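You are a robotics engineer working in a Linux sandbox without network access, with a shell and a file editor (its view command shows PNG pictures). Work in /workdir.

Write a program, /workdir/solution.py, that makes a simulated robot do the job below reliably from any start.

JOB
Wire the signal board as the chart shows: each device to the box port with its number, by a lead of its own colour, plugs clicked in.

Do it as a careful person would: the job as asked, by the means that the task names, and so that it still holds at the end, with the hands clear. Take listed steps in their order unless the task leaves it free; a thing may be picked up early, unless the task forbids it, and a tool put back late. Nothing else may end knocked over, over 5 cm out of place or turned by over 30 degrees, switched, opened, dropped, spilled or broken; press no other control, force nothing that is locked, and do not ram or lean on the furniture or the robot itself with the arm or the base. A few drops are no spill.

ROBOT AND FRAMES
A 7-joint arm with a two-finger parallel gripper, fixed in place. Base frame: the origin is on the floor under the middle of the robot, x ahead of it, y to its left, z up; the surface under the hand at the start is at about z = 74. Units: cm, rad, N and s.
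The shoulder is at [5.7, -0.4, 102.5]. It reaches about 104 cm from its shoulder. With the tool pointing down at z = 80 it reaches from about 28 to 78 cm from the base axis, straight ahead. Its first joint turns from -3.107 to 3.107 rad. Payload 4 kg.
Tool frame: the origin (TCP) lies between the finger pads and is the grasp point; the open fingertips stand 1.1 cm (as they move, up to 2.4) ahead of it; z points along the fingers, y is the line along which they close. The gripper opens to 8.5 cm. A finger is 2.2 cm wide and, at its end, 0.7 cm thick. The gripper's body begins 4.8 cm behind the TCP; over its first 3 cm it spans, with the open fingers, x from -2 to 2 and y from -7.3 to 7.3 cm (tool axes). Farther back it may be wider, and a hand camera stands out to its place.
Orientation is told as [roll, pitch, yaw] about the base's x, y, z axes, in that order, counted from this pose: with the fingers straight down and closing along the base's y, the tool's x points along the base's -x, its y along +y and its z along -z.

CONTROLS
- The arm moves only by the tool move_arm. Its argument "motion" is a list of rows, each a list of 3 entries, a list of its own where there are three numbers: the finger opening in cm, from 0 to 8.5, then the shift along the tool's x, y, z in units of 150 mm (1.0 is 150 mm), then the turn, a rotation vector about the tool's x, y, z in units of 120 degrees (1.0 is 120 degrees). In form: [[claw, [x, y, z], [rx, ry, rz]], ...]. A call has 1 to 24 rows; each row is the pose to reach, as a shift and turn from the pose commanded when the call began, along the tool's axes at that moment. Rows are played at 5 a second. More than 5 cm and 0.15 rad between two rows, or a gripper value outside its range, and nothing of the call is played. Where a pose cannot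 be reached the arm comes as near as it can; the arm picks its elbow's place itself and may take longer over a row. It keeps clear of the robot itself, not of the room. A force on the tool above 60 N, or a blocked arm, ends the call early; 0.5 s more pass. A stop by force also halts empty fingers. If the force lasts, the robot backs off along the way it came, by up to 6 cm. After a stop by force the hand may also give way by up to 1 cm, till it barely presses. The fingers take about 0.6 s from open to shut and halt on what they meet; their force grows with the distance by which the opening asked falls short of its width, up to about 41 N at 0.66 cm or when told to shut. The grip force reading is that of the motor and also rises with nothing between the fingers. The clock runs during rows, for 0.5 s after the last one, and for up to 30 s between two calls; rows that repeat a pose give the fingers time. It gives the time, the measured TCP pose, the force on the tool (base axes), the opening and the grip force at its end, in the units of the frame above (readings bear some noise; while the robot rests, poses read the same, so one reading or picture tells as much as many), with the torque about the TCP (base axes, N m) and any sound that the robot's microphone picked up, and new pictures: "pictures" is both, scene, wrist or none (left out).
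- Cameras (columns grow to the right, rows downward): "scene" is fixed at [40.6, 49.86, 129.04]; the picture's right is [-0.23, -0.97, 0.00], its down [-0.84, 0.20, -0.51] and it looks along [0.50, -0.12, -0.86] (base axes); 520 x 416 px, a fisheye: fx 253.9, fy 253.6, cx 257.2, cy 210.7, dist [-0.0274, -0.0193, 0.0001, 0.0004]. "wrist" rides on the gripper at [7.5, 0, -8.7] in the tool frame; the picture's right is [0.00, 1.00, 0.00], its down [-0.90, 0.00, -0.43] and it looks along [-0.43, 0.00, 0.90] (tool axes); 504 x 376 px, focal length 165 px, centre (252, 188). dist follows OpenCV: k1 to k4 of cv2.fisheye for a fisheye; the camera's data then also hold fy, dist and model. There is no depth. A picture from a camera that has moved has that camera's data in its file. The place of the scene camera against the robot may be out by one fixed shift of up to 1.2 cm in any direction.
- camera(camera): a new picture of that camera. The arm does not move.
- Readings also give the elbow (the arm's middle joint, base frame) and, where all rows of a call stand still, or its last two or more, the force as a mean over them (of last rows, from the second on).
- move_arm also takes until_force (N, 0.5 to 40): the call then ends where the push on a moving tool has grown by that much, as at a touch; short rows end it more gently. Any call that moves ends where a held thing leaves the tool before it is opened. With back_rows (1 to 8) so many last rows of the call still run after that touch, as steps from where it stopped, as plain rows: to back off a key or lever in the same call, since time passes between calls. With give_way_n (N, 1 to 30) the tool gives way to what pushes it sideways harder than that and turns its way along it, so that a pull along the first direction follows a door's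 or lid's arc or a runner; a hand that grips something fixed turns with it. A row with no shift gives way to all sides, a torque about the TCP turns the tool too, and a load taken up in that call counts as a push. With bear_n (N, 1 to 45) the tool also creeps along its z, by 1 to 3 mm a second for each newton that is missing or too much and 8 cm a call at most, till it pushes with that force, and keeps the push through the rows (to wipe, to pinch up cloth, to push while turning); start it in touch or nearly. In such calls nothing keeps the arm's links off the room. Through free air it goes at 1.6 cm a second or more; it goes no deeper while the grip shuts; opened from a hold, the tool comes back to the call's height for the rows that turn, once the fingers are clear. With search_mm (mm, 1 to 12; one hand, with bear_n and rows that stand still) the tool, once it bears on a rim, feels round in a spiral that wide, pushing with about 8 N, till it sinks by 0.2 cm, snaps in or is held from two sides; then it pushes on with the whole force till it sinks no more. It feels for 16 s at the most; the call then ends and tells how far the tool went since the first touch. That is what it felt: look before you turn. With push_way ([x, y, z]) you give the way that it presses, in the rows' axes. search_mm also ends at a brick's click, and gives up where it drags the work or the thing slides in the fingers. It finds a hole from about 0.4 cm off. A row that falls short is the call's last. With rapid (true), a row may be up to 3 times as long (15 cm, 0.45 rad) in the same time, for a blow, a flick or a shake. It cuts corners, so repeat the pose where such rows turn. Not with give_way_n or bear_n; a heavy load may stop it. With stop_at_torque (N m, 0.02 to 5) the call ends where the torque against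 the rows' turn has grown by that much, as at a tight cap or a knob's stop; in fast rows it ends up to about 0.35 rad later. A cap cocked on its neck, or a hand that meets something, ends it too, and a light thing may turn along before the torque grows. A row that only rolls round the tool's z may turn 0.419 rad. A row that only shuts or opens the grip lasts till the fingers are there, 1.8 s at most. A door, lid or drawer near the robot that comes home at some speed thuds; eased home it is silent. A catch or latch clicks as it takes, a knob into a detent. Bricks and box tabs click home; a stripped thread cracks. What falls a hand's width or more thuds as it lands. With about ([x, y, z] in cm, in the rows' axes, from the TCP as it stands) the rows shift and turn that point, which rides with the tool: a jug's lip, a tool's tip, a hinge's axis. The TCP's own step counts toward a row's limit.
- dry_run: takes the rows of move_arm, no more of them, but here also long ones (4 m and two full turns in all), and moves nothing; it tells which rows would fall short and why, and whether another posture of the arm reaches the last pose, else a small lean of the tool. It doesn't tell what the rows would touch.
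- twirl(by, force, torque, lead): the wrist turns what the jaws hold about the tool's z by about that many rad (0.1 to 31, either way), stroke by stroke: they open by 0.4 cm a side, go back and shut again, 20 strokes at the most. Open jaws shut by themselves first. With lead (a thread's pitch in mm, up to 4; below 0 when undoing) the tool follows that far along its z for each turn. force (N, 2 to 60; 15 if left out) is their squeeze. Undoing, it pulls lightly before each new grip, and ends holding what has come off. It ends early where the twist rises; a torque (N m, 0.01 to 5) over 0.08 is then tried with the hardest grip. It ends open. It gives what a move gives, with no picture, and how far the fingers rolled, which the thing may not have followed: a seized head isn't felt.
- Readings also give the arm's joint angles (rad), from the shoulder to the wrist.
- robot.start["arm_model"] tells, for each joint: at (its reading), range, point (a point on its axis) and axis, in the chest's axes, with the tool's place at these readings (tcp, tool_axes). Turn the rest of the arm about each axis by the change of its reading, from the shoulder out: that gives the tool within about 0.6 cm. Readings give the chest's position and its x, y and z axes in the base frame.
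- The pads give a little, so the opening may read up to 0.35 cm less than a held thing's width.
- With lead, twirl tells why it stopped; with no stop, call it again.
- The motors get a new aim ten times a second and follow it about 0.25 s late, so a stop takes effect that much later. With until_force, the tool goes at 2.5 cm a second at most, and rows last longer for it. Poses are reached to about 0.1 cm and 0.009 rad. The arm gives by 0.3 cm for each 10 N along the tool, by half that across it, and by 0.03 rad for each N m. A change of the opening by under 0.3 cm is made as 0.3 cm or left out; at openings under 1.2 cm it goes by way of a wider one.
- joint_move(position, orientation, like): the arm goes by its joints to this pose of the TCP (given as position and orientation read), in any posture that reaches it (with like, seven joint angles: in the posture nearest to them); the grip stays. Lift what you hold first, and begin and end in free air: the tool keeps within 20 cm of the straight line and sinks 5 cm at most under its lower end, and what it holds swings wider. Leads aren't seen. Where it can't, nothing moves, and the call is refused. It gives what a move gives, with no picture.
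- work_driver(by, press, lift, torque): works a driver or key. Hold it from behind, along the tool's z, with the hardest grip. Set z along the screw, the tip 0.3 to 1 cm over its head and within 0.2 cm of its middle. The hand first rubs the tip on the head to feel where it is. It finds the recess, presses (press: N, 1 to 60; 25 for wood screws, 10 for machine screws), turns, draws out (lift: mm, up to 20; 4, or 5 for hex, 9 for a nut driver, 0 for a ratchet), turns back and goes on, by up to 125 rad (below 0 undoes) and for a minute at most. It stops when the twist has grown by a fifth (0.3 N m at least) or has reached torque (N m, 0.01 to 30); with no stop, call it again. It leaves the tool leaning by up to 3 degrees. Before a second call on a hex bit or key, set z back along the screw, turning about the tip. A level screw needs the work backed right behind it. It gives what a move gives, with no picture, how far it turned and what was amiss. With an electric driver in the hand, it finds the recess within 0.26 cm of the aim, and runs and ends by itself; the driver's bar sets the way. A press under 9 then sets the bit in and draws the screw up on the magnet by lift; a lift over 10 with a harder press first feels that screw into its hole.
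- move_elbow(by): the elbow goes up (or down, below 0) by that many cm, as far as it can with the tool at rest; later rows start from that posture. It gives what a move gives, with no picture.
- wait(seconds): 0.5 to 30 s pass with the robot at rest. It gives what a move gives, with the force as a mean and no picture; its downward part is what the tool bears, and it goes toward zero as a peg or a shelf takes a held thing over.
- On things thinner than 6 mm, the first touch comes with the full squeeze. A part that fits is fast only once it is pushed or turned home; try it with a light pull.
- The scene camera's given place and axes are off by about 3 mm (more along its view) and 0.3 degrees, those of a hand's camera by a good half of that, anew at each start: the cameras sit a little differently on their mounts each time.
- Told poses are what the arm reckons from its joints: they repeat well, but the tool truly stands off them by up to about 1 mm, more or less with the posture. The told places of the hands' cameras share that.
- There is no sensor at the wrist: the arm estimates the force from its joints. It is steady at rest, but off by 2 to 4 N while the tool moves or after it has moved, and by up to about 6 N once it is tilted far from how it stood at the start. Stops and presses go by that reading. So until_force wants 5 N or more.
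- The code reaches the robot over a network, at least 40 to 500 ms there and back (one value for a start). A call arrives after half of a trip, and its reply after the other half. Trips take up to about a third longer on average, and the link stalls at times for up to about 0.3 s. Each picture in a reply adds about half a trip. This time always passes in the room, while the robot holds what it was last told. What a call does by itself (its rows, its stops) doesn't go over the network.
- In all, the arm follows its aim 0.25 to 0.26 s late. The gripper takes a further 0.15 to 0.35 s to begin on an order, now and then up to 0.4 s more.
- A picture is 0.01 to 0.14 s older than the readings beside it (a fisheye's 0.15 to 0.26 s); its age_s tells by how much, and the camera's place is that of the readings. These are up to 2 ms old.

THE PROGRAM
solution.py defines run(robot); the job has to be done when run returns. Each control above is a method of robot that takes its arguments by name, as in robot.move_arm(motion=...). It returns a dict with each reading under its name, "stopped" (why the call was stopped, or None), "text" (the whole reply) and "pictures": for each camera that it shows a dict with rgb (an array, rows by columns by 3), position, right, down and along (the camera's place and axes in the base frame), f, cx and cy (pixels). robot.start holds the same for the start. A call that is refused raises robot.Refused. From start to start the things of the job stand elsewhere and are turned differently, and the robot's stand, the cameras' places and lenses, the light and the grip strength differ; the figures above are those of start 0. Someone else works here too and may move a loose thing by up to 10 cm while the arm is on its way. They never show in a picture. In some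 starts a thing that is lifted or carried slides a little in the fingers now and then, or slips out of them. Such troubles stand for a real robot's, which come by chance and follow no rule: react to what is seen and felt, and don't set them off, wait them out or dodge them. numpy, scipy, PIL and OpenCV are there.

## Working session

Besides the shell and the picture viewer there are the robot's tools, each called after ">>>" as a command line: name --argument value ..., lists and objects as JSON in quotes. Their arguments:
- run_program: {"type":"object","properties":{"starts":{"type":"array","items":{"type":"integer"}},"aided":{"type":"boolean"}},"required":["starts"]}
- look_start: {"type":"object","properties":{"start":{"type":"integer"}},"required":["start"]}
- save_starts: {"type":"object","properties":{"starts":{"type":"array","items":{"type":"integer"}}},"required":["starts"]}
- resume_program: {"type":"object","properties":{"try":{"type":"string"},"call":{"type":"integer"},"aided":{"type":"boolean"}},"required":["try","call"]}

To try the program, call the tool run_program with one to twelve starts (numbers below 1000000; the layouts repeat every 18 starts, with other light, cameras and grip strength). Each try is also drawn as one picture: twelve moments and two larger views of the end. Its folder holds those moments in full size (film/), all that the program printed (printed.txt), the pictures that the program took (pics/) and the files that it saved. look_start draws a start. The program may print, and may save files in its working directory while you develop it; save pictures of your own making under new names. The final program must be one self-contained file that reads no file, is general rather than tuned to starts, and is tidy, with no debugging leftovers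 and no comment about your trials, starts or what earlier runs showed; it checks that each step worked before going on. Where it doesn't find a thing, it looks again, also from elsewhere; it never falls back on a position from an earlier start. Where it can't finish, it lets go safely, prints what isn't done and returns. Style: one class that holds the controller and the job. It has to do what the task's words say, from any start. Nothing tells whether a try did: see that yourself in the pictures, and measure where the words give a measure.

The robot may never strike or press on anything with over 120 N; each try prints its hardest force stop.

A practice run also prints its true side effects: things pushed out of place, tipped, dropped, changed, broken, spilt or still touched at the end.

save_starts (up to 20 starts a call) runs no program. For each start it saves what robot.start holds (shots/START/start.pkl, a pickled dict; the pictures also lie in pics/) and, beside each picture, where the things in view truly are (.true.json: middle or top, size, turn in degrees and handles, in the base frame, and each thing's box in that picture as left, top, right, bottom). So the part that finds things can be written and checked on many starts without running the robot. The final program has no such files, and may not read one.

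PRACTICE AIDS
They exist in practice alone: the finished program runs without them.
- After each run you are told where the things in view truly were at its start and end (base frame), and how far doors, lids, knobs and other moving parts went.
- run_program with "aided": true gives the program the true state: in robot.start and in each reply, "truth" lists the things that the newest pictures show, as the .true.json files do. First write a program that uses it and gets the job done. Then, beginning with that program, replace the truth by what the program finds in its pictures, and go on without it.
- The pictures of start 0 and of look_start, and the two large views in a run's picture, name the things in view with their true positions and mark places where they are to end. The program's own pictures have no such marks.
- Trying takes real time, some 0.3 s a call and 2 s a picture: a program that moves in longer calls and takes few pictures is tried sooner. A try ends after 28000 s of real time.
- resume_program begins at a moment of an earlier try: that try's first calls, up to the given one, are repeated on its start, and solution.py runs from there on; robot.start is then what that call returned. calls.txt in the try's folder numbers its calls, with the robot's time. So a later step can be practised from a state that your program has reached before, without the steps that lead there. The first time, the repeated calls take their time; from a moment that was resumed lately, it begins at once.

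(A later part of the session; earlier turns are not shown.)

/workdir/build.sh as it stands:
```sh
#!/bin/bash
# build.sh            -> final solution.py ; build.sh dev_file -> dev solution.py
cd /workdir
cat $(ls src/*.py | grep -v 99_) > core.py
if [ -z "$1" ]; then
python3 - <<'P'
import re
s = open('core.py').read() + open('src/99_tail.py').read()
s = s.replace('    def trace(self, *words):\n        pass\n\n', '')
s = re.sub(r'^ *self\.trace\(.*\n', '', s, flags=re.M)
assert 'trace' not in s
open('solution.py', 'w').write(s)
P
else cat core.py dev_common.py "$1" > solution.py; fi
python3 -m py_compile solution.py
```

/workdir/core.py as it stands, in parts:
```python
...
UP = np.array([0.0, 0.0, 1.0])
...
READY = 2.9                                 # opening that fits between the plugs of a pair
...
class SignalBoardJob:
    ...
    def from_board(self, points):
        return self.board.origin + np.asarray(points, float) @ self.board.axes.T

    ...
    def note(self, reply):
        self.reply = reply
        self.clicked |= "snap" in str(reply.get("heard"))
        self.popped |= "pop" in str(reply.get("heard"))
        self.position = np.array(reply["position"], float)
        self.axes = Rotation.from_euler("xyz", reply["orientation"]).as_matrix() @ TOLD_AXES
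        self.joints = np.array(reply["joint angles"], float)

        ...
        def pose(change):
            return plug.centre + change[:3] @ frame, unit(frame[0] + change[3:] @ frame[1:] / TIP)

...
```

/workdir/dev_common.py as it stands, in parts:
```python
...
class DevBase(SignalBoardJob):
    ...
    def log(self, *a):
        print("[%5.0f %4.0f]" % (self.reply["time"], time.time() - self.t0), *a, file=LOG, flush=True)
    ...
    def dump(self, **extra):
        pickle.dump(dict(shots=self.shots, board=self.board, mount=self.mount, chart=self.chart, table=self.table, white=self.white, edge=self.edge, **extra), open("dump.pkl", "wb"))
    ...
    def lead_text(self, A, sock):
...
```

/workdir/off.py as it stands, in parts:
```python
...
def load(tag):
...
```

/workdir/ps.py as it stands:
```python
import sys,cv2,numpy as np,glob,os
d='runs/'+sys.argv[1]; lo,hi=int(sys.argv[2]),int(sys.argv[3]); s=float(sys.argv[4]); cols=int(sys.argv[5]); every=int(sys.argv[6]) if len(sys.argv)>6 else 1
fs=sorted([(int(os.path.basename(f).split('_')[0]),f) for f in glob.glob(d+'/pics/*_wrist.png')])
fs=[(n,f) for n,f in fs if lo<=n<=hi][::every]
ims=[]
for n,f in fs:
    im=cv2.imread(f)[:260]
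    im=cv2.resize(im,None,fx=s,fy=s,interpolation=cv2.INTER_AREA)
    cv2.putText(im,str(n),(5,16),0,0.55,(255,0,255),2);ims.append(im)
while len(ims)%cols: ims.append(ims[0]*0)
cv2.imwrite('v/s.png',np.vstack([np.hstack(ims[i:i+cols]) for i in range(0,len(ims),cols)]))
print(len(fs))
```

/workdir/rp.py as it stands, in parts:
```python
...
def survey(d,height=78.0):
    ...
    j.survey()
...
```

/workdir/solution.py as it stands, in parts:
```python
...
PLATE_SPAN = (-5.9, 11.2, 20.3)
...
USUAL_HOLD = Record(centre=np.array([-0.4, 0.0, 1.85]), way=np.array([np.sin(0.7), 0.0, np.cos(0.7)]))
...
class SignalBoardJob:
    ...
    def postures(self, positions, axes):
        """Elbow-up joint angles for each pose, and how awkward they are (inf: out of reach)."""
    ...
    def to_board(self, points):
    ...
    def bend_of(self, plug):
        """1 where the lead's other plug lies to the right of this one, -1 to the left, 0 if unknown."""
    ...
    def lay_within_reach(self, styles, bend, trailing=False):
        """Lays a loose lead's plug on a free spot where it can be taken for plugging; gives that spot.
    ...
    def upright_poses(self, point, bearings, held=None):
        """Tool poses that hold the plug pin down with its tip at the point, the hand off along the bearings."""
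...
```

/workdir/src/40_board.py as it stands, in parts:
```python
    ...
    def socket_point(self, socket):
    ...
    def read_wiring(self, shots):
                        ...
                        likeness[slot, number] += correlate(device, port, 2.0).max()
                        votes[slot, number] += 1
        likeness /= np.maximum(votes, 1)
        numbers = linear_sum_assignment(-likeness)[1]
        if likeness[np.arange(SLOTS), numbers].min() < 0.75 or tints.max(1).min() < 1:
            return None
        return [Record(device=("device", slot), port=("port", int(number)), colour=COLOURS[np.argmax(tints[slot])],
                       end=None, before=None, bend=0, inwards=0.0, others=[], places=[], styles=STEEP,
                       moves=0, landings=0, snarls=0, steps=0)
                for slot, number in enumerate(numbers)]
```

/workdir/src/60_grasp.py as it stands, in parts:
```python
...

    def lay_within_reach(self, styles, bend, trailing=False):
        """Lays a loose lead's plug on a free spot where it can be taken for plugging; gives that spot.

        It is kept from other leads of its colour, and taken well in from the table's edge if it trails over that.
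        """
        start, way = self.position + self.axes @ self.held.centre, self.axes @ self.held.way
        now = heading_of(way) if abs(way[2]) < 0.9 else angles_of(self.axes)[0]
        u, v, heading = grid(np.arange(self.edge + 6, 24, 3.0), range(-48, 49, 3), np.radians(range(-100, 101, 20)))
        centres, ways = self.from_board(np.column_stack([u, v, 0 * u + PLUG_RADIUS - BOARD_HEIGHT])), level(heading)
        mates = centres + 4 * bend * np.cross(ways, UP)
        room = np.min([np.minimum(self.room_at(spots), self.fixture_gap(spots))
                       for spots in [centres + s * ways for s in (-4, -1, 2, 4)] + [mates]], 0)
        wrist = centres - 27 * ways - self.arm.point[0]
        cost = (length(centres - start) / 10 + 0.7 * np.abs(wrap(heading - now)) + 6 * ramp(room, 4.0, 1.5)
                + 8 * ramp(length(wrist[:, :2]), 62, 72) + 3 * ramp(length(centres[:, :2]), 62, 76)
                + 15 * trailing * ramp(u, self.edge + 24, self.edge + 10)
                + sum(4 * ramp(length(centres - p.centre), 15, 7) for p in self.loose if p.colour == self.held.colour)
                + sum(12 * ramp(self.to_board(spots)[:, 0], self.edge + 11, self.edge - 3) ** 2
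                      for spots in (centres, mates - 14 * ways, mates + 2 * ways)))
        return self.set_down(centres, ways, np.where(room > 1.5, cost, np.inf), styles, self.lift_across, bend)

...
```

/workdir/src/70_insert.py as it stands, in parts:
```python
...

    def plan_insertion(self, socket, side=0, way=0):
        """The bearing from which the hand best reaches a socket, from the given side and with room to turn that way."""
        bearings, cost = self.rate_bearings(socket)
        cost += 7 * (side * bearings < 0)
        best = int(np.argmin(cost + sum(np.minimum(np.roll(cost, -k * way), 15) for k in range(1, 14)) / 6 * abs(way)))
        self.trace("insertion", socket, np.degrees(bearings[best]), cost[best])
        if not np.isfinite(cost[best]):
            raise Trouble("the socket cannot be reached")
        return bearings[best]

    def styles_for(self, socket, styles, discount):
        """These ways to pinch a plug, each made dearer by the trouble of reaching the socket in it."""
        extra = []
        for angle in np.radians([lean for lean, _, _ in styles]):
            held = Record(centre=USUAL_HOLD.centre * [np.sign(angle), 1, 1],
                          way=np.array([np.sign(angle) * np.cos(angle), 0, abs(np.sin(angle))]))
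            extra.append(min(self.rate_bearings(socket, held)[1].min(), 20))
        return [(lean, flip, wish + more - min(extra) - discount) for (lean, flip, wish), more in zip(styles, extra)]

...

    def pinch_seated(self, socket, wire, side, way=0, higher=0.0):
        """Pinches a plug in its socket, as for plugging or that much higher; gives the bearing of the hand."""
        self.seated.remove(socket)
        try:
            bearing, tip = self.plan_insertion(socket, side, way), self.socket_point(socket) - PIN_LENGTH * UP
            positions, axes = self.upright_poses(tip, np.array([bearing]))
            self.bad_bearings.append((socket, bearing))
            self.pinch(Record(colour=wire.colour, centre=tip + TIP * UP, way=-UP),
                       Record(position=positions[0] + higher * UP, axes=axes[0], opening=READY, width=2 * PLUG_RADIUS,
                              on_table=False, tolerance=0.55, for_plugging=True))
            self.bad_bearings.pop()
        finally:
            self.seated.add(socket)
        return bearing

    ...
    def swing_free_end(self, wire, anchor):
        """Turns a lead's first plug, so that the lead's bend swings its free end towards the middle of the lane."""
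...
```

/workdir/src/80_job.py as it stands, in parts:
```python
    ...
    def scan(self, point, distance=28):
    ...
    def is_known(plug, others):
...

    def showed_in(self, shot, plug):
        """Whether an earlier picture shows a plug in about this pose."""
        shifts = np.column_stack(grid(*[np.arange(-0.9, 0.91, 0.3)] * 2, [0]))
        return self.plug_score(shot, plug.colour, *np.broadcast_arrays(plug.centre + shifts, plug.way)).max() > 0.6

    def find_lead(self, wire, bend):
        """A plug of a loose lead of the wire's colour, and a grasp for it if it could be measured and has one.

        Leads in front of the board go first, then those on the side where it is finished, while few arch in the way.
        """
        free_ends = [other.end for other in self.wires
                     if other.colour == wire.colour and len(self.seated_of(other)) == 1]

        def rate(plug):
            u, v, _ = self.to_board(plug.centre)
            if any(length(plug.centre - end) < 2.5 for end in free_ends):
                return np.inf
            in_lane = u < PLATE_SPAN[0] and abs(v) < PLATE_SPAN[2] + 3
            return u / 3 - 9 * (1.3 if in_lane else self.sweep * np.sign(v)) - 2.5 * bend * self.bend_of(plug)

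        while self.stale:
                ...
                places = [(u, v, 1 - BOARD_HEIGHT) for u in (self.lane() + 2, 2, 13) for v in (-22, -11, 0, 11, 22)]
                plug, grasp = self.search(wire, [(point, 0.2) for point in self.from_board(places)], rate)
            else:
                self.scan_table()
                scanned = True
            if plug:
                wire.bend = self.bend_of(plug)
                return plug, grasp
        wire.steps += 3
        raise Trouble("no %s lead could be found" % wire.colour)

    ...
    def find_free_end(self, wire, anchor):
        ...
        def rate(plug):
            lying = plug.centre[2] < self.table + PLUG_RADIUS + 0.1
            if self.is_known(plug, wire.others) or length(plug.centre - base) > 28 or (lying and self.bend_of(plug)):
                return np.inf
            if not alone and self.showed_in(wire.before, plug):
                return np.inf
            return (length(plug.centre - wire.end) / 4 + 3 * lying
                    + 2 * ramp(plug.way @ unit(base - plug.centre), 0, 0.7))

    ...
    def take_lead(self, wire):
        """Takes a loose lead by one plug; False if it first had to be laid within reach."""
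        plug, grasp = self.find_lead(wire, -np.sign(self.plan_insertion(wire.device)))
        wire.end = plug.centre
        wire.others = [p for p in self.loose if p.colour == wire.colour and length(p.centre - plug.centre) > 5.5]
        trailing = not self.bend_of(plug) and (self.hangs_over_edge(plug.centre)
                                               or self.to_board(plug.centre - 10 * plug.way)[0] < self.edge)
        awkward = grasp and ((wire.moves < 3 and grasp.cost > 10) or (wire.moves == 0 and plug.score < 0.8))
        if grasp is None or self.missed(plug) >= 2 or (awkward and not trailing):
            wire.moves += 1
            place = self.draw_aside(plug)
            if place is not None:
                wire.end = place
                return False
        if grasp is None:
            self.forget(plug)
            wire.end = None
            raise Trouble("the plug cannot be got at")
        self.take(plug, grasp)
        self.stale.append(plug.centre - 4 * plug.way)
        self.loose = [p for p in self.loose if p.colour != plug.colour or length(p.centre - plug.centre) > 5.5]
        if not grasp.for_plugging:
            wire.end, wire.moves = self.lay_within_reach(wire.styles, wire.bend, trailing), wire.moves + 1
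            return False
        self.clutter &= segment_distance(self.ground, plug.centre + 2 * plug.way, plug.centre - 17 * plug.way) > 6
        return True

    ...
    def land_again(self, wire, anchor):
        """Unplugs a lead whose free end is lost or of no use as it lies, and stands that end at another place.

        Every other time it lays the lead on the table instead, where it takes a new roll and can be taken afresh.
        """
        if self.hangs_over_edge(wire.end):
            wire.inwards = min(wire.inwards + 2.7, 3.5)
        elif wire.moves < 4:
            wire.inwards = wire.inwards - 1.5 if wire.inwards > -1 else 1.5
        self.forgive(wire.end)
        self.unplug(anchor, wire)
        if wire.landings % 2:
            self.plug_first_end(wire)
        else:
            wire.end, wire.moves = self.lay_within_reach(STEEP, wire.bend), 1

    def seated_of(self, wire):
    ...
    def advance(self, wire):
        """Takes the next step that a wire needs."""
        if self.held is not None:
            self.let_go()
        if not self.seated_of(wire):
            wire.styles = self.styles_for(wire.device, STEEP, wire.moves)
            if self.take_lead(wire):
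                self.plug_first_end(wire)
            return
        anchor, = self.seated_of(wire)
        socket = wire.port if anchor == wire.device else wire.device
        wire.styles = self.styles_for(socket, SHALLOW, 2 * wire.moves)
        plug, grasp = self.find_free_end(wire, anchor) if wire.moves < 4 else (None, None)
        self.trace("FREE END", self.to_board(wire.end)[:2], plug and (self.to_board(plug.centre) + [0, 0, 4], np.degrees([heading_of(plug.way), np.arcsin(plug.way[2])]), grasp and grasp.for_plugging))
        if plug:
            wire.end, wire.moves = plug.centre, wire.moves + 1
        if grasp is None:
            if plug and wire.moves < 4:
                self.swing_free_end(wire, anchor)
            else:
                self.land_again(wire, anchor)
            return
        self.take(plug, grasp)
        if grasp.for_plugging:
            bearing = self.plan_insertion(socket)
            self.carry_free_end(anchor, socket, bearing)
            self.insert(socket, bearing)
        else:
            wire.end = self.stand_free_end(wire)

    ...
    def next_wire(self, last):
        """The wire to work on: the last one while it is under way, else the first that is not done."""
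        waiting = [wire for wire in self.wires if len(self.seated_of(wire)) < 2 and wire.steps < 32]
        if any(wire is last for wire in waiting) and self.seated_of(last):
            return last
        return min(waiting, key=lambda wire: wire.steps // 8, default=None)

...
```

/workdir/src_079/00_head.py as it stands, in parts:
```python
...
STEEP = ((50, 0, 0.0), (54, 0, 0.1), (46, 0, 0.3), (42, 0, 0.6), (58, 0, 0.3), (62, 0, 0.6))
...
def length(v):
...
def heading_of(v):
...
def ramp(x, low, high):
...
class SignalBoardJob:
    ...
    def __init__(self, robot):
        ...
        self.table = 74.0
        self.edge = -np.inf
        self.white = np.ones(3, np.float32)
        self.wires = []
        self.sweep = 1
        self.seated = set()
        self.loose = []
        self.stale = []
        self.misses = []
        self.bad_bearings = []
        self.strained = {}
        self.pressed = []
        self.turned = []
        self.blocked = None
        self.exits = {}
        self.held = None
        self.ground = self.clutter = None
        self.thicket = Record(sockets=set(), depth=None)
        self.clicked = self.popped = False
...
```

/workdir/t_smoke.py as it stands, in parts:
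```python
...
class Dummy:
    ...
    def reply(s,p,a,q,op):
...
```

```bash
cd /workdir; python3 - <<'P'
def sub(p, old, new):
    s=open(p).read(); assert s.count(old)==1, (p, old, s.count(old)); open(p,'w').write(s.replace(old,new))
j='src/80_job.py'
sub(j,'''    def showed_in(self, shot, plug):
        """Whether an earlier picture shows a plug in about this pose."""
''','''    def showing(self, shot, plug):
        """How clearly an earlier picture shows a plug in about this pose."""
''')
sub(j,'plug.centre + shifts, plug.way)).max() > 0.6','plug.centre + shifts, plug.way)).max()')
sub(j,'if not alone and self.showed_in(wire.before, plug):','if not alone and self.showing(wire.before, plug) > (0.4 if lying else 0.7):')
P
cat > d_r2.py <<'P'
class Dev(DevBase):
    def trace(self, *a):
        if a[0] == "FREE END" and self.robot.last.get("truth") is not None:
            a = a + ("|", self.lead_text(self.socket_point(self.wire.device) + 2.1 * UP, self.wire.device))
        super().trace(*a)
    def attempt(self, step, *a):
        import io, contextlib
        with contextlib.redirect_stdout(io.StringIO()): return super().attempt(step, *a)
    def advance(self, wire):
        if wire is not self.wire or wire.steps > 9: raise SystemExit
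        super().advance(wire)
    def next_wire(self, last):
        if len(self.seated_of(self.wire)) == 2: raise SystemExit
        return self.wire
def run(robot):
    j = Dev(robot, "/workdir/runs/ck116.pkl")
    if "position" not in robot.start:
        j.note(robot.wait(seconds=0.5))
    j.aim = (j.position, j.axes); j.opening = READY
    for w in j.wires[:2]: j.seated |= {w.device, w.port}; w.steps = 2
    w = j.wire = j.wires[2]; j.seated.add(w.device); w.landings = 1; w.bend = 0; w.end = j.from_board([-7, 13, -3]); w.steps = 2
    j.log("resume", j.reply["time"], w.device, w.port)
    Dev.survey = lambda s: None
    try:
        j.run(); j.log("END", len(j.seated))
    except SystemExit: j.log("STOPPED", len(j.seated))
    except Exception:
        j.log(traceback.format_exc()[-900:])
    j.dump()
P
./build.sh d_r2.py
```

```text
(no output)
```

>>> resume_program --try "079_start116" --call 321 --aided true

```text
start 116: the program ran to its end; ended at 1052 s after 117 calls; force stops 0; side effects: none; picture: runs/081_start116/film.png
truly, at the start (base frame, cm): yellow lead middle [71.2, 29.1, 74.3]; yellow plug middle [72.3, 21.4, 74.8], turned 18.0 degrees; yellow plug middle [75.5, 20.3, 74.8], turned 150.0 degrees; blue lead middle [47.0, 37.1, 74.3]; blue plug middle [48.4, 27.1, 74.8], turned 64.0 degrees; blue plug middle [51.6, 28.2, 74.8], turned 170.0 degrees; yellow lead middle [74.3, 41.0, 74.3]; blue lead middle [60.8, 42.5, 74.3]; blue plug middle [57.5, 33.1, 74.8], turned 37.0 degrees; blue plug middle [60.8, 32.5, 74.8], turned 142.0 degrees; red lead middle [43.3, -2.8, 74.3]; red plug middle [43.7, 7.3, 74.8], turned -151.0 degrees; red plug middle [47.0, 6.6, 74.8], turned -50.0 degrees; blue lead middle [67.8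, -33.2, 74.3]; blue plug middle [65.4, -23.4, 74.8], turned -84.0 degrees; blue plug middle [68.8, -23.1, 74.8], turned -92.0 degrees
truly, at the end (base frame, cm): yellow lead middle [71.2, 29.1, 74.3]; yellow plug middle [72.3, 21.4, 74.8], turned 18.0 degrees; yellow plug middle [75.5, 20.3, 74.8], turned 150.0 degrees; blue lead middle [61.6, 19.9, 81.8]; blue plug middle [56.2, 14.6, 79.6], turned 92.0 degrees; blue plug middle [65.3, 18.8, 79.6], turned -74.0 degrees; yellow plug middle [72.3, 31.1, 74.8], turned 15.0 degrees; yellow plug middle [75.6, 30.9, 74.8], turned 153.0 degrees; blue lead middle [60.2, 13.6, 81.3]; blue plug middle [56.2, 6.2, 79.6], turned 144.0 degrees; blue plug middle [65.3, 14.5, 79.6], turned -46.0 degrees; red lead middle [43.1, -3.3, 74.3]; red plug middle [42.9, 7.2, 74.8], turned -41.0 degrees; red plug middle [47.1, 5.9, 74.8], turned -76.0 degrees; blue lead middle [67.8, -33.2, 74.3]; blue plug middle [65.4, -23.4, 74.8], turned -84.0 degrees
```

```bash
cd /workdir; cut -c1-220 runs/081_start116/log.txt; python3 ps.py 081_start116 322 2000 0.7 4
```

```text
[  772    0] resume 771.9 ('device', 0) ('port', 2)
[  778    6] measured [-6.47 13.08  0.8 ] [-92.49  -0.  ] 0.86 #1
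[  778    6] FREE END [-7. 13.] (array([-6.47, 13.08,  0.8 ]), array([-92.49,  -0.  ]), None) | unseen #1
[  778    6] insertion ('device', 0) 155.0 1.59 #1
[  791   11] closing #1
[  793   13] grip 1.56 30.4 [ 0.02 -0.02  2.3 ] [ 0.65 -0.    0.76] 0.0 [154.73 -40.22  -0.11] #1
[  793   13] TURN ('device', 0) [155.  90.] #1
[  815   28] measured [-8.69 16.06  1.  ] [173.98   2.09] 0.79 #3
[  815   28] FREE END [-6.47 13.08] (array([-8.69, 16.06,  1.  ]), array([173.98,   2.09]), False) | unseen #3
[  829   36] MET [0.08 0.05 1.34] [ 0.03 -0.    1.  ] [0.2 1.3 2.8] stopped in row 3: the force on the tool changed by as much as was asked; the commanded pose now lies on the row's line, as far along as the tool got cal
[  829   36] TROUBLE the fingers met something beside the plug #3
[  843   47] measured [-8.25 16.41  1.13] [141.03   6.62] 0.77 #5
[  843   47] FREE END [-8.69 16.06] (array([-8.25, 16.41,  1.13]), array([141.03,   6.62]), False) | unseen #5
[  854   55] closing #5
[  856   57] grip 1.73 30.9 [-1.23 -0.23  1.65] [ 1. -0. -0.] 6.56 [140.98   6.59  -0.23] #5
[  868   70] set down [-10.83  20.1   -2.52] 111.68 0.0 0.61 #5
[  905   97] measured [-8.18 14.64  0.8 ] [127.89  -0.  ] 0.76 #15
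[  905   97] FREE END [-10.83  20.1 ] (array([-8.18, 14.64,  0.8 ]), array([127.89,  -0.  ]), False) | unseen #15
[  915  103] MET [0.15 0.07 1.27] [-0.  0.  1.] [0.3 0.  1.7] stopped in row 4: the force on the tool changed by as much as was asked; the commanded pose now lies on the row's line, as far along as the tool got call 383 
[  915  103] TROUBLE the fingers met something beside the plug #15
[  918  106] FREE END [-8.18 14.64] None | unseen #15
[  918  107] insertion ('device', 0) 150.0 1.54 #15
[  925  113] closing #15
[  926  115] grip 1.56 30.4 [-0.37  0.03  1.92] [0.64 0.   0.77] 0.0 [150.26 -39.99   0.29] #15
[  928  117] HEARD pop call 390
[  936  126] insertion ('device', 0) 150.0 1.49 #15
[  946  138] HANGS 0.71 [3.25 1.75] [-10.7   7.8   2.5] #16
[  950  141] hanging #16
[  966  161] PECKS ('device', 0) -0.03 [-0.26] [0. 0.] 6 #16
[  971  167] PUSH True -0.50/6 -0.66/15 -1.09/15 [-0.01 -0.02] [-0.01 -0.02] #16
[  991  182] measured [-7.24 13.9   0.8 ] [-65.21   0.  ] 0.93 #18
[  991  182] FREE END [-10.7   7.8] (array([-7.24, 13.9 ,  0.8 ]), array([-65.21,   0.  ]), None) | unseen #18
[  991  182] insertion ('device', 0) 145.0 4.67 #18
[ 1001  188] closing #18
[ 1003  190] grip 1.56 30.8 [-0.1  -0.04  2.29] [ 0.64 -0.    0.77] 0.0 [144.88 -39.99  -0.17] #18
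[ 1003  190] TURN ('device', 0) [145.  80.] #18
[ 1024  206] measured [-7.38 13.8   0.8 ] [-60.32   0.  ] 0.95 #20
[ 1024  207] FREE END [-7.24 13.9 ] (array([-7.38, 13.8 ,  0.8 ]), array([-60.32,   0.  ]), None) | unseen #20
[ 1024  207] insertion ('device', 0) 145.0 4.67 #20
[ 1037  212] closing #20
[ 1040  215] grip 1.56 30.7 [ 0.02 -0.03  2.25] [0.64 0.01 0.77] 0.0 [145.68 -39.94   0.4 ] #20
[ 1040  215] TURN ('device', 0) [145.  80.] #20
[ 1052  228] STOPPED 5
22
```

View /workdir/v/s.png

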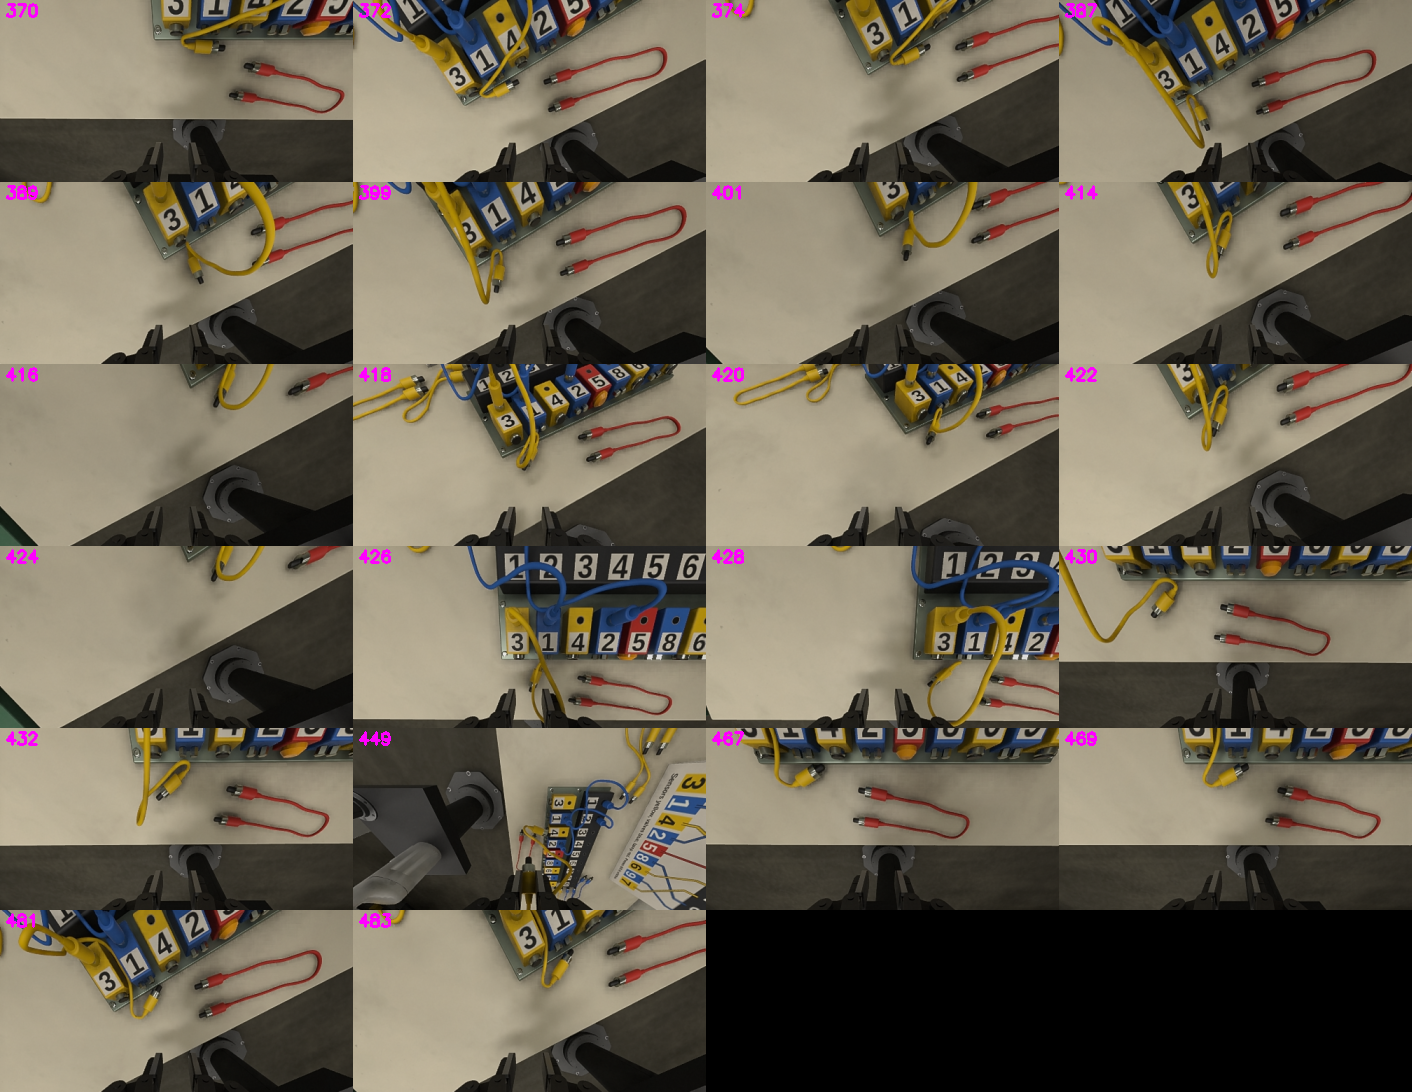

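```bash
cd /workdir; python3 - <<'P'
def sub(p, old, new):
    s=open(p).read(); assert s.count(old)==1, (p, old, s.count(old)); open(p,'w').write(s.replace(old,new))
i='src/70_insert.py'; j='src/80_job.py'
old=open('src_079/70_insert.py').read(); s=open(i).read()
def part(t,a,b): return t[t.index(a):t.index(b) if b else None]
s=s.replace(part(s,'    def plan_insertion','    def styles_for'),part(old,'    def plan_insertion','    def styles_for'))
s=s.replace(part(s,'    def pinch_seated',None),part(old,'    def pinch_seated',None))
open(i,'w').write(s)
sub(j,'''        if grasp is None:
            if plug and wire.moves < 4:
                self.swing_free_end(wire, anchor)
            else:
                self.land_again(wire, anchor)
            return
''','''        if grasp is None:
            self.land_again(wire, anchor)
            return
''')
sub(j,'''        Every other time it lays the lead on the table instead, where it takes a new roll and can be taken afresh.
''','''        A cable that is kinked behind its free plug lands badly each time,
        so every other time the lead is laid on the table instead, to be taken by that plug first.
''')
sub(j,'''            wire.end, wire.moves = self.lay_within_reach(STEEP, wire.bend), 1
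''','''            place = self.lay_within_reach(STEEP, wire.bend)
            self.shunned.append(place)
            self.stale.append(place)
            wire.end, wire.moves, wire.inwards = None, 0, max(wire.inwards, 0.0)
''')
sub(j,'''            return u / 3 - 9 * (1.3 if in_lane else self.sweep * np.sign(v)) - 2.5 * bend * self.bend_of(plug)
''','''            return (u / 3 - 9 * (1.3 if in_lane else self.sweep * np.sign(v)) - 2.5 * bend * self.bend_of(plug)
                    + sum(20 * ramp(length(plug.centre - place), 5.0, 1.5) for place in self.shunned))
''')
sub(j,'''        wire.steps += 3
        raise''','''        wire.steps, wire.fetches = wire.steps + 3, wire.fetches + 3
        raise''')
sub(j,'''            wire.styles = self.styles_for(wire.device, STEEP, wire.moves)
''','''            wire.fetches += 1
            wire.styles = self.styles_for(wire.device, STEEP, wire.moves)
''')
sub(j,'wire.steps < 32]','wire.steps < 40]')
sub(j,'key=lambda wire: wire.steps // 8','key=lambda wire: wire.fetches // 8')
sub(j,'''"""The wire to work on: the last one while it is under way, else the first that is not done."""''','''"""The wire to work on: the last one while it is under way, else the first whose lead is not hard to fetch."""''')
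sub('src/40_board.py','moves=0, landings=0, snarls=0, steps=0)','moves=0, landings=0, snarls=0, fetches=0, steps=0)')
sub('src/00_head.py','''        self.misses = []
''','''        self.misses = []
        self.shunned = []
''')
s=open('d_r2.py').read()
s=s.replace('w.landings = 1;','w.landings = 2; j.shunned = []; w.fetches = 1;').replace('''    j.log("resume"''','''    j.loose = [p for p in j.loose if p.colour == "red" or (p.colour == "blue" and j.to_board(p.centre)[1] < 0)]
    uv = j.to_board(j.ground); j.clutter[(uv[..., 1] > 20) & (uv[..., 0] < 11)] = False; j.clutter[(uv[..., 1] < -14) & (uv[..., 0] < -7)] = False
    j.loose = [p for p in j.loose]; j.keep = [p for p in pickle.load(open("/workdir/runs/ck116.pkl", "rb"))["loose"] if p.colour == "yellow" and j.to_board(p.centre)[0] > -6]
    j.loose += j.keep
    j.log("resume"''')
s=s.replace('''    def next_wire(self, last):''','''    def find_lead(self, wire, bend):
        while self.stale: self.scan(self.stale.pop())
        self.log("loose", [(self.to_board(p.centre)[:2], int(np.degrees(heading_of(p.way)))) for p in self.loose if p.colour == "yellow"])
        self.loose = [p for p in self.loose if not self.is_known(p, self.keep)]
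        return super().find_lead(wire, bend)
    def next_wire(self, last):''').replace('wire.steps > 9','wire.steps > 11')
open('d_r2.py','w').write(s)
P
./build.sh; awk 'length>120' solution.py; python3 unused.py; diff src_079/final.txt solution.py; ./build.sh d_r2.py
```

```text
never called __init__
attrs never read set()
185a186
>         self.shunned = []
788,789c789,790
<                        end=None, bend=0, inwards=0.0, others=[], places=[], styles=STEEP,
<                        moves=0, landings=0, snarls=0, steps=0)
---
>                        end=None, before=None, bend=0, inwards=0.0, others=[], places=[], styles=STEEP,
>                        moves=0, landings=0, snarls=0, fetches=0, steps=0)
1214,1218c1215,1216
<     def draw_aside(self, plug, anchor=None):
<         """Draws a plug that is hard to get at into the open by its cable; gives its new place, or None if it can't.
< 
<         It is drawn towards the anchor, the socket that holds the lead's other plug, rather than away from it.
<         """
---
>     def draw_aside(self, plug):
>         """Draws a plug that is hard to get at into the open by its cable; gives its new place, or None if it can't."""
1227,1228d1224
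<         if anchor:
<             cost += np.maximum(shifts @ unit(plug.centre - self.socket_point(anchor)), 0)
1295c1291
<         A lead that trails over the table's edge is taken well in from it.
---
>         It is kept from other leads of its colour, and taken well in from the table's edge if it trails over that.
1307a1304
>                 + sum(4 * ramp(length(centres - p.centre), 15, 7) for p in self.loose if p.colour == self.held.colour)
1374c1371
<     def spot_hanging_end(self, expected):
---
>     def spot_hanging_end(self, shot, expected):
1379d1375
<         shot = self.shoot()
1394c1390
<     def centre_hanging_end(self, expected):
---
>     def centre_hanging_end(self, wire, expected):
1397c1393,1394
<         error = self.spot_hanging_end(expected)
---
>         wire.before = self.shoot()
>         error = self.spot_hanging_end(wire.before, expected)
1400c1397
<             error = self.spot_hanging_end(expected)
---
>             error = self.spot_hanging_end(self.shoot(), expected)
1451c1448
<         if not self.centre_hanging_end(self.from_board([*spot, 26.5 - HANGING_LENGTH])) and wire.snarls < 2:
---
>         if not self.centre_hanging_end(wire, self.from_board([*spot, 26.5 - HANGING_LENGTH])) and wire.snarls < 2:
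1781a1779,1783
>     def showing(self, shot, plug):
>         """How clearly an earlier picture shows a plug in about this pose."""
>         shifts = np.column_stack(grid(*[np.arange(-0.9, 0.91, 0.3)] * 2, [0]))
>         return self.plug_score(shot, plug.colour, *np.broadcast_arrays(plug.centre + shifts, plug.way)).max()
> 
1795c1797,1798
<             return u / 3 - 9 * (1.3 if in_lane else self.sweep * np.sign(v)) - 2.5 * bend * self.bend_of(plug)
---
>             return (u / 3 - 9 * (1.3 if in_lane else self.sweep * np.sign(v)) - 2.5 * bend * self.bend_of(plug)
>                     + sum(20 * ramp(length(plug.centre - place), 5.0, 1.5) for place in self.shunned))
1830c1833
<         wire.steps += 3
---
>         wire.steps, wire.fetches = wire.steps + 3, wire.fetches + 3
1840c1843,1846
<         """The measured second plug of a lead that has one end in the anchor socket, and its grasp, if it has one."""
---
>         """The measured second plug of a lead that has one end in the anchor socket, and its grasp, if it has one.
> 
>         A plug that shows in the picture from before the lead was brought there belongs to another lead.
>         """
1841a1848
>         alone = all(self.seated_of(other) for other in self.wires if other.colour == wire.colour)
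1846a1854,1855
>             if not alone and self.showing(wire.before, plug) > (0.4 if lying else 0.7):
>                 return np.inf
1890c1899,1903
<         """Unplugs a lead whose free end is lost or of no use as it lies, and stands that end at another place."""
---
>         """Unplugs a lead whose free end is lost or of no use as it lies, and stands that end at another place.
> 
>         A cable that is kinked behind its free plug lands badly each time,
>         so every other time the lead is laid on the table instead, to be taken by that plug first.
>         """
1897c1910,1916
<         self.plug_first_end(wire)
---
>         if wire.landings % 2:
>             self.plug_first_end(wire)
>         else:
>             place = self.lay_within_reach(STEEP, wire.bend)
>             self.shunned.append(place)
>             self.stale.append(place)
>             wire.end, wire.moves, wire.inwards = None, 0, max(wire.inwards, 0.0)
1906a1926
>             wire.fetches += 1
1918,1922c1938
<             place = plug and self.draw_aside(plug, anchor)
<             if place is None:
<                 self.land_again(wire, anchor)
<             else:
<                 wire.end = place
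---
>             self.land_again(wire, anchor)
1996,1997c2012,2013
<         """The wire to work on: the last one while it is under way, else the first that is not done."""
<         waiting = [wire for wire in self.wires if len(self.seated_of(wire)) < 2 and wire.steps < 32]
---
>         """The wire to work on: the last one while it is under way, else the first whose lead is not hard to fetch."""
>         waiting = [wire for wire in self.wires if len(self.seated_of(wire)) < 2 and wire.steps < 40]
2000c2016
<         return min(waiting, key=lambda wire: wire.steps // 8, default=None)
---
>         return min(waiting, key=lambda wire: wire.fetches // 8, default=None)
```

>>> resume_program --try "079_start116" --call 321 --aided true

```text
start 116: the program ran to its end; ended at 1152 s after 153 calls; force stops 0; side effects: none; picture: runs/082_start116/film.png
truly, at the start (base frame, cm): yellow lead middle [71.2, 29.1, 74.3]; yellow plug middle [72.3, 21.4, 74.8], turned 18.0 degrees; yellow plug middle [75.5, 20.3, 74.8], turned 150.0 degrees; blue lead middle [47.0, 37.1, 74.3]; blue plug middle [48.4, 27.1, 74.8], turned 64.0 degrees; blue plug middle [51.6, 28.2, 74.8], turned 170.0 degrees; yellow lead middle [74.3, 41.0, 74.3]; blue lead middle [60.8, 42.5, 74.3]; blue plug middle [57.5, 33.1, 74.8], turned 37.0 degrees; blue plug middle [60.8, 32.5, 74.8], turned 142.0 degrees; red lead middle [43.3, -2.8, 74.3]; red plug middle [43.7, 7.3, 74.8], turned -151.0 degrees; red plug middle [47.0, 6.6, 74.8], turned -50.0 degrees; blue lead middle [67.8, -33.2, 74.3]; blue plug middle [65.4, -23.4, 74.8], turned -84.0 degrees; blue plug middle [68.8, -23.1, 74.8], turned -92.0 degrees
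truly, at the end (base frame, cm): yellow lead middle [71.2, 29.1, 74.3]; yellow plug middle [72.3, 21.4, 74.8], turned 18.0 degrees; yellow plug middle [75.5, 20.3, 74.8], turned 150.0 degrees; blue lead middle [61.6, 20.0, 81.8]; blue plug middle [56.2, 14.6, 79.6], turned 92.0 degrees; blue plug middle [65.3, 18.8, 79.6], turned -74.0 degrees; yellow lead middle [74.3, 41.0, 74.3]; yellow plug middle [72.3, 31.1, 74.8], turned 15.0 degrees; yellow plug middle [75.6, 30.9, 74.8], turned 153.0 degrees; blue lead middle [60.2, 13.6, 81.3]; blue plug middle [56.2, 6.2, 79.6], turned 144.0 degrees; blue plug middle [65.3, 14.5, 79.6], turned -46.0 degrees; red lead middle [43.1, -3.2, 74.3]; red plug middle [42.9, 7.2, 74.8], turned -147.0 degrees; red plug middle [47.4, 5.9, 74.8], turned -126.0 degrees; blue lead middle [67.8, -33.2, 74.3]
```

```bash
cd /workdir; cut -c1-220 runs/082_start116/log.txt; python3 ps.py 082_start116 322 2000 0.7 4
```

```text
[  772    0] resume 771.9 ('device', 0) ('port', 2)
[  778    6] measured [-6.46 13.05  0.8 ] [-92.5  -0. ] 0.89 #1
[  778    6] FREE END [-7. 13.] (array([-6.46, 13.05,  0.8 ]), array([-92.5,  -0. ]), None) | unseen #1
[  778    6] insertion ('device', 0) 150.0 1.54 #1
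[  791   10] closing #1
[  794   12] grip 1.53 30.5 [-0.41  0.01  1.86] [0.64 0.   0.77] 0.0 [149.98 -39.82   0.29] #1
[  795   13] HEARD pop call 331
[  805   22] elbow [ 0.58  0.53 -0.55  1.85  1.08  1.19  0.91] -> [ 0.66  0.5  -0.45  1.85  1.04  1.15  0.94] [-0.04 -0.02 -0.03] 2.0s
[  817   33] set down [-8.9 33.  -3.2] 100.0 0.0 3.43 #1
[  817   33] insertion ('device', 0) 150.0 1.54 #1
[  822   38] loose [(array([  5.71, -26.32]), 90), (array([  2.31, -26.12]), 90), (array([19.37, 18.89]), -109), (array([16.37, 20.09]), -109), (array([19.37, 29.49]), -90), (array([16.17, 29.69]), -90), (array([-14.07, 
[  822   38] chosen yellow [-14.07  31.14  -3.2 ] 10.0 True 0 #2
[  828   43] measured [-14.07  31.46   0.95] [6.63 6.77] 0.99 #4
[  842   51] closing #4
[  844   53] grip 1.56 30.1 [-0.36  0.02  1.83] [0.64 0.   0.77] 2.3 [ 7.08 56.72 -0.4 ] #4
[  846   54] insertion ('device', 0) 150.0 1.57 #4
[  856   63] HANGS 0.72 [ 0.25 -0.5 ] [-10.7  10.8   2.5] #5
[  856   63] hanging #5
[  873   81] PECKS ('device', 0) 0.1 [-0.31] [0. 0.] 6 #5
[  878   85] PUSH True -0.52/7 -0.70/16 -1.09/12 [-0.01 -0.03] [-0.01 -0.04] #5
[  898   96] measured [-6.87 10.6   0.8 ] [-75.4  -0. ] 0.88 #7
[  898   96] FREE END [-10.7  10.8] (array([-6.87, 10.6 ,  0.8 ]), array([-75.4,  -0. ]), None) | unseen #7
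[  898   96] insertion ('device', 0) 115.0 2.52 #7
[  908  101] closing #7
[  910  102] grip 1.56 30.9 [-0.36  0.03  1.79] [0.64 0.   0.77] 0.0 [115.2  -39.99   0.11] #7
[  912  103] HEARD pop call 379
[  920  111] insertion ('device', 0) 115.0 2.57 #7
[  929  119] HANGS 0.63 [ 2.25 -0.25] [-12.2   3.8   2.5] #8
[  933  122] hanging #8
[  950  137] PECKS ('device', 0) 0.08 [-0.25] [0. 0.] 6 #8
[  955  140] PUSH True -0.46/5 -0.67/15 -1.10/11 [-0.05  0.01] [-0.02 -0.03] #8
[  974  152] measured [-6.98 11.    0.8 ] [-71.27  -0.  ] 0.91 #10
[  974  152] FREE END [-12.2   3.8] (array([-6.98, 11.  ,  0.8 ]), array([-71.27,  -0.  ]), None) | unseen #10
[  974  152] insertion ('device', 0) 80.0 3.81 #10
[  985  157] closing #10
[  986  159] grip 1.56 30.5 [-0.34  0.03  1.89] [0.64 0.   0.76] 0.0 [ 80.31 -40.16   0.23] #10
[  988  161] HEARD pop call 409
[ 1013  186] set down [-8.9 33.  -3.2] 100.0 0.0 3.15 #10
[ 1013  187] insertion ('device', 0) 80.0 3.81 #10
[ 1020  192] loose [(array([-5.81, 33.24]), 180), (array([-12.61,  24.84]), -69)]
[ 1020  192] chosen yellow [-12.61  24.84  -3.2 ] -70.0 True 0 #12
[ 1026  196] measured [-12.51  24.71   0.8 ] [-65.17  -0.  ] 1.0 #14
[ 1030  197] elbow [ 1.29  0.66  0.59  1.92 -0.31  0.59 -0.9 ] -> [ 1.02  0.6   0.19  1.91  0.14  0.57 -1.31] [0.03 0.   0.  ] 3.4s
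[ 1040  204] closing #14
[ 1042  206] grip 1.53 31.0 [-0.59  0.04  1.9 ] [0.59 0.   0.81] 0.1 [-65.06  54.09   0.17] #14
[ 1043  207] insertion ('device', 0) 80.0 3.25 #14
[ 1057  225] HANGS 0.77 [-4.   6.5] [-9.2 12.8  2.5] #15
[ 1063  232] hanging #15
[ 1079  257] PECKS ('device', 0) 0.23 [-0.2] [0. 0.] 6 #15
[ 1084  266] PUSH True -0.48/6 -0.70/16 -1.11/14 [-0.09  0.01] [-0.09 -0.02] #15
[ 1102  287] measured [-13.12  10.14   1.08] [-60.08 -11.02] 0.94 #17
[ 1102  288] FREE END [-9.2 12.8] (array([-13.12,  10.14,   1.08]), array([-60.08, -11.02]), True) | unseen #17
[ 1112  292] closing #17
[ 1114  294] grip 1.56 30.9 [-0.07 -0.01  1.91] [-0.92 -0.    0.4 ] 0.19 [119.9  -12.61  -0.11] #17
[ 1116  295] insertion ('port', 2) -90.0 0.19 #17
[ 1130  316] PECKS ('port', 2) -0.05 [-0.25] [0. 0.] 6 #17
[ 1135  321] PUSH True -0.46/6 -0.68/14 -1.09/12 [-0.08  0.01] [-0.08  0.01] #17
[ 1152  329] STOPPED 6
19
```

View /workdir/v/s.png

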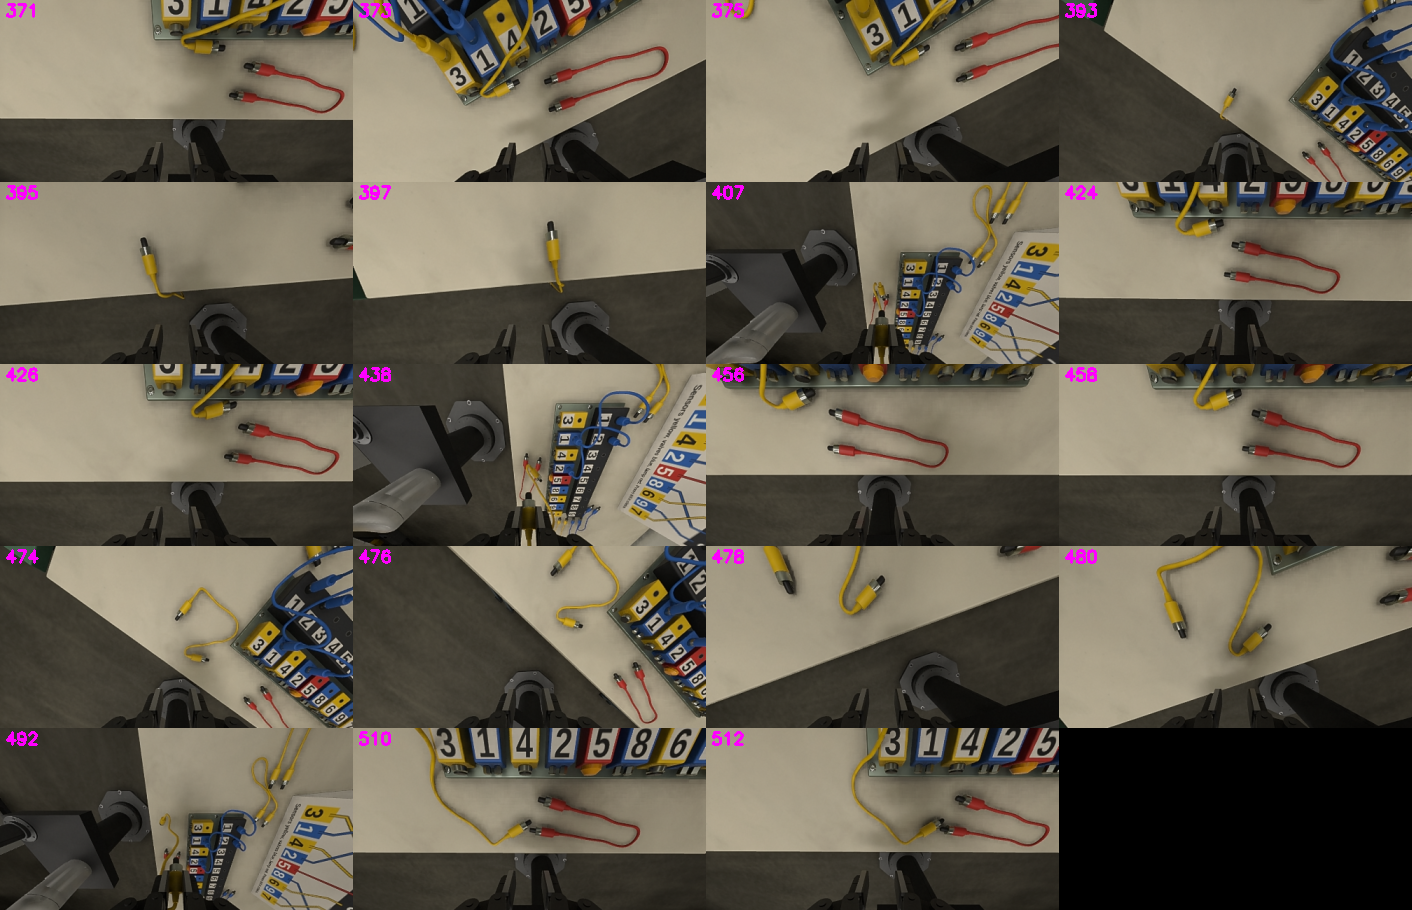

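```bash
cd /workdir; python3 - <<'P'
def sub(p, old, new, n=1):
    s=open(p).read(); assert s.count(old)==n, (p, old, s.count(old)); open(p,'w').write(s.replace(old,new))
g='src/60_grasp.py'; j='src/80_job.py'
sub(g,'def lay_within_reach(self, styles, bend, trailing=False):','def lay_within_reach(self, styles, bend, hanging):')
sub(g,'''        It is kept from other leads of its colour, and taken well in from the table's edge if it trails over that.
''','''        It is kept from other leads of its colour, and well in from the table's edge if its other plug is hanging.
''')
sub(g,'15 * trailing * ramp','15 * hanging * ramp')
sub(j,'self.lay_within_reach(STEEP, wire.bend)','self.lay_within_reach(STEEP, wire.bend, hanging=True)',2)
P
./build.sh; awk 'length>120' solution.py; python3 unused.py; grep -n "lay_within_reach" solution.py
cat > t_lay.py <<'P'
from rp import *
for d in ('runs/079_start116','runs/079_start114'):
    j=survey(d); j.trace=lambda *a:None
    for slot,done in ((0,2),(6,5)):
        j.seated={s for w in j.wires[:done] for s in (w.device,w.port)}
        j.held=Record(colour='yellow',centre=USUAL_HOLD.centre,way=USUAL_HOLD.way,width=1.6)
        p,a=j.upright_poses(j.socket_point(('device',slot))+12*UP,np.array([2.0])); j.position,j.axes=p[0],a[0]; j.aim=(p[0],a[0]); j.joints=j.postures(p,a)[0][0]
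        j.lift_across=lambda p,a:True; j.glide=lambda *a,**k:True; j.withdraw=lambda:None
        for h in (False,True):
            try: print(d,slot,h,j.to_board(j.lay_within_reach(STEEP,0,h)))
            except Trouble as t: print(t)
P
python3 t_lay.py
```

```text
never called __init__
attrs never read set()
1288:    def lay_within_reach(self, styles, bend, hanging):
1885:            wire.end, wire.moves = self.lay_within_reach(wire.styles, wire.bend, trailing), wire.moves + 1
1913:            place = self.lay_within_reach(STEEP, wire.bend, hanging=True)
1971:                        wire.end = self.lay_within_reach(STEEP, wire.bend, hanging=True)
runs/079_start116 0 False [-5.9 48.  -3.2]
runs/079_start116 0 True [12.1 48.  -3.2]
runs/079_start116 6 False [ -5.9 -39.   -3.2]
runs/079_start116 6 True [ 15.1 -48.   -3.2]
runs/079_start114 0 False [ 0.1 45.  -3.2]
runs/079_start114 0 True [ 21.1 -15.   -3.2]
runs/079_start114 6 False [ -5.9 -45.   -3.2]
runs/079_start114 6 True [ 21.1 -15.   -3.2]
```

```bash
cd /workdir; python3 - <<'P'
def sub(p, old, new, n=1):
    s=open(p).read(); assert s.count(old)==n, (p, old, s.count(old)); open(p,'w').write(s.replace(old,new))
g='src/60_grasp.py'
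sub(g,'''                + 15 * hanging * ramp(u, self.edge + 24, self.edge + 10)
''','''                + 15 * hanging * (ramp(u, self.edge + 21, self.edge + 10) + (np.abs(v) < PLATE_SPAN[2] + 5))
''')
P
./build.sh; awk 'length>120' solution.py; python3 t_lay.py; rm -rf src_083; cp -r src src_083; cp solution.py src_083/final.txt; grep -c "trace\|pickle" solution.py
```

```text
runs/079_start116 0 False [-5.9 48.  -3.2]
runs/079_start116 0 True [ 3.1 27.  -3.2]
runs/079_start116 6 False [ -5.9 -39.   -3.2]
runs/079_start116 6 True [  3.1 -48.   -3.2]
runs/079_start114 0 False [ 0.1 45.  -3.2]
runs/079_start114 0 True [ 3.1 48.  -3.2]
runs/079_start114 6 False [ -5.9 -45.   -3.2]
runs/079_start114 6 True [  6.1 -48.   -3.2]
0
```

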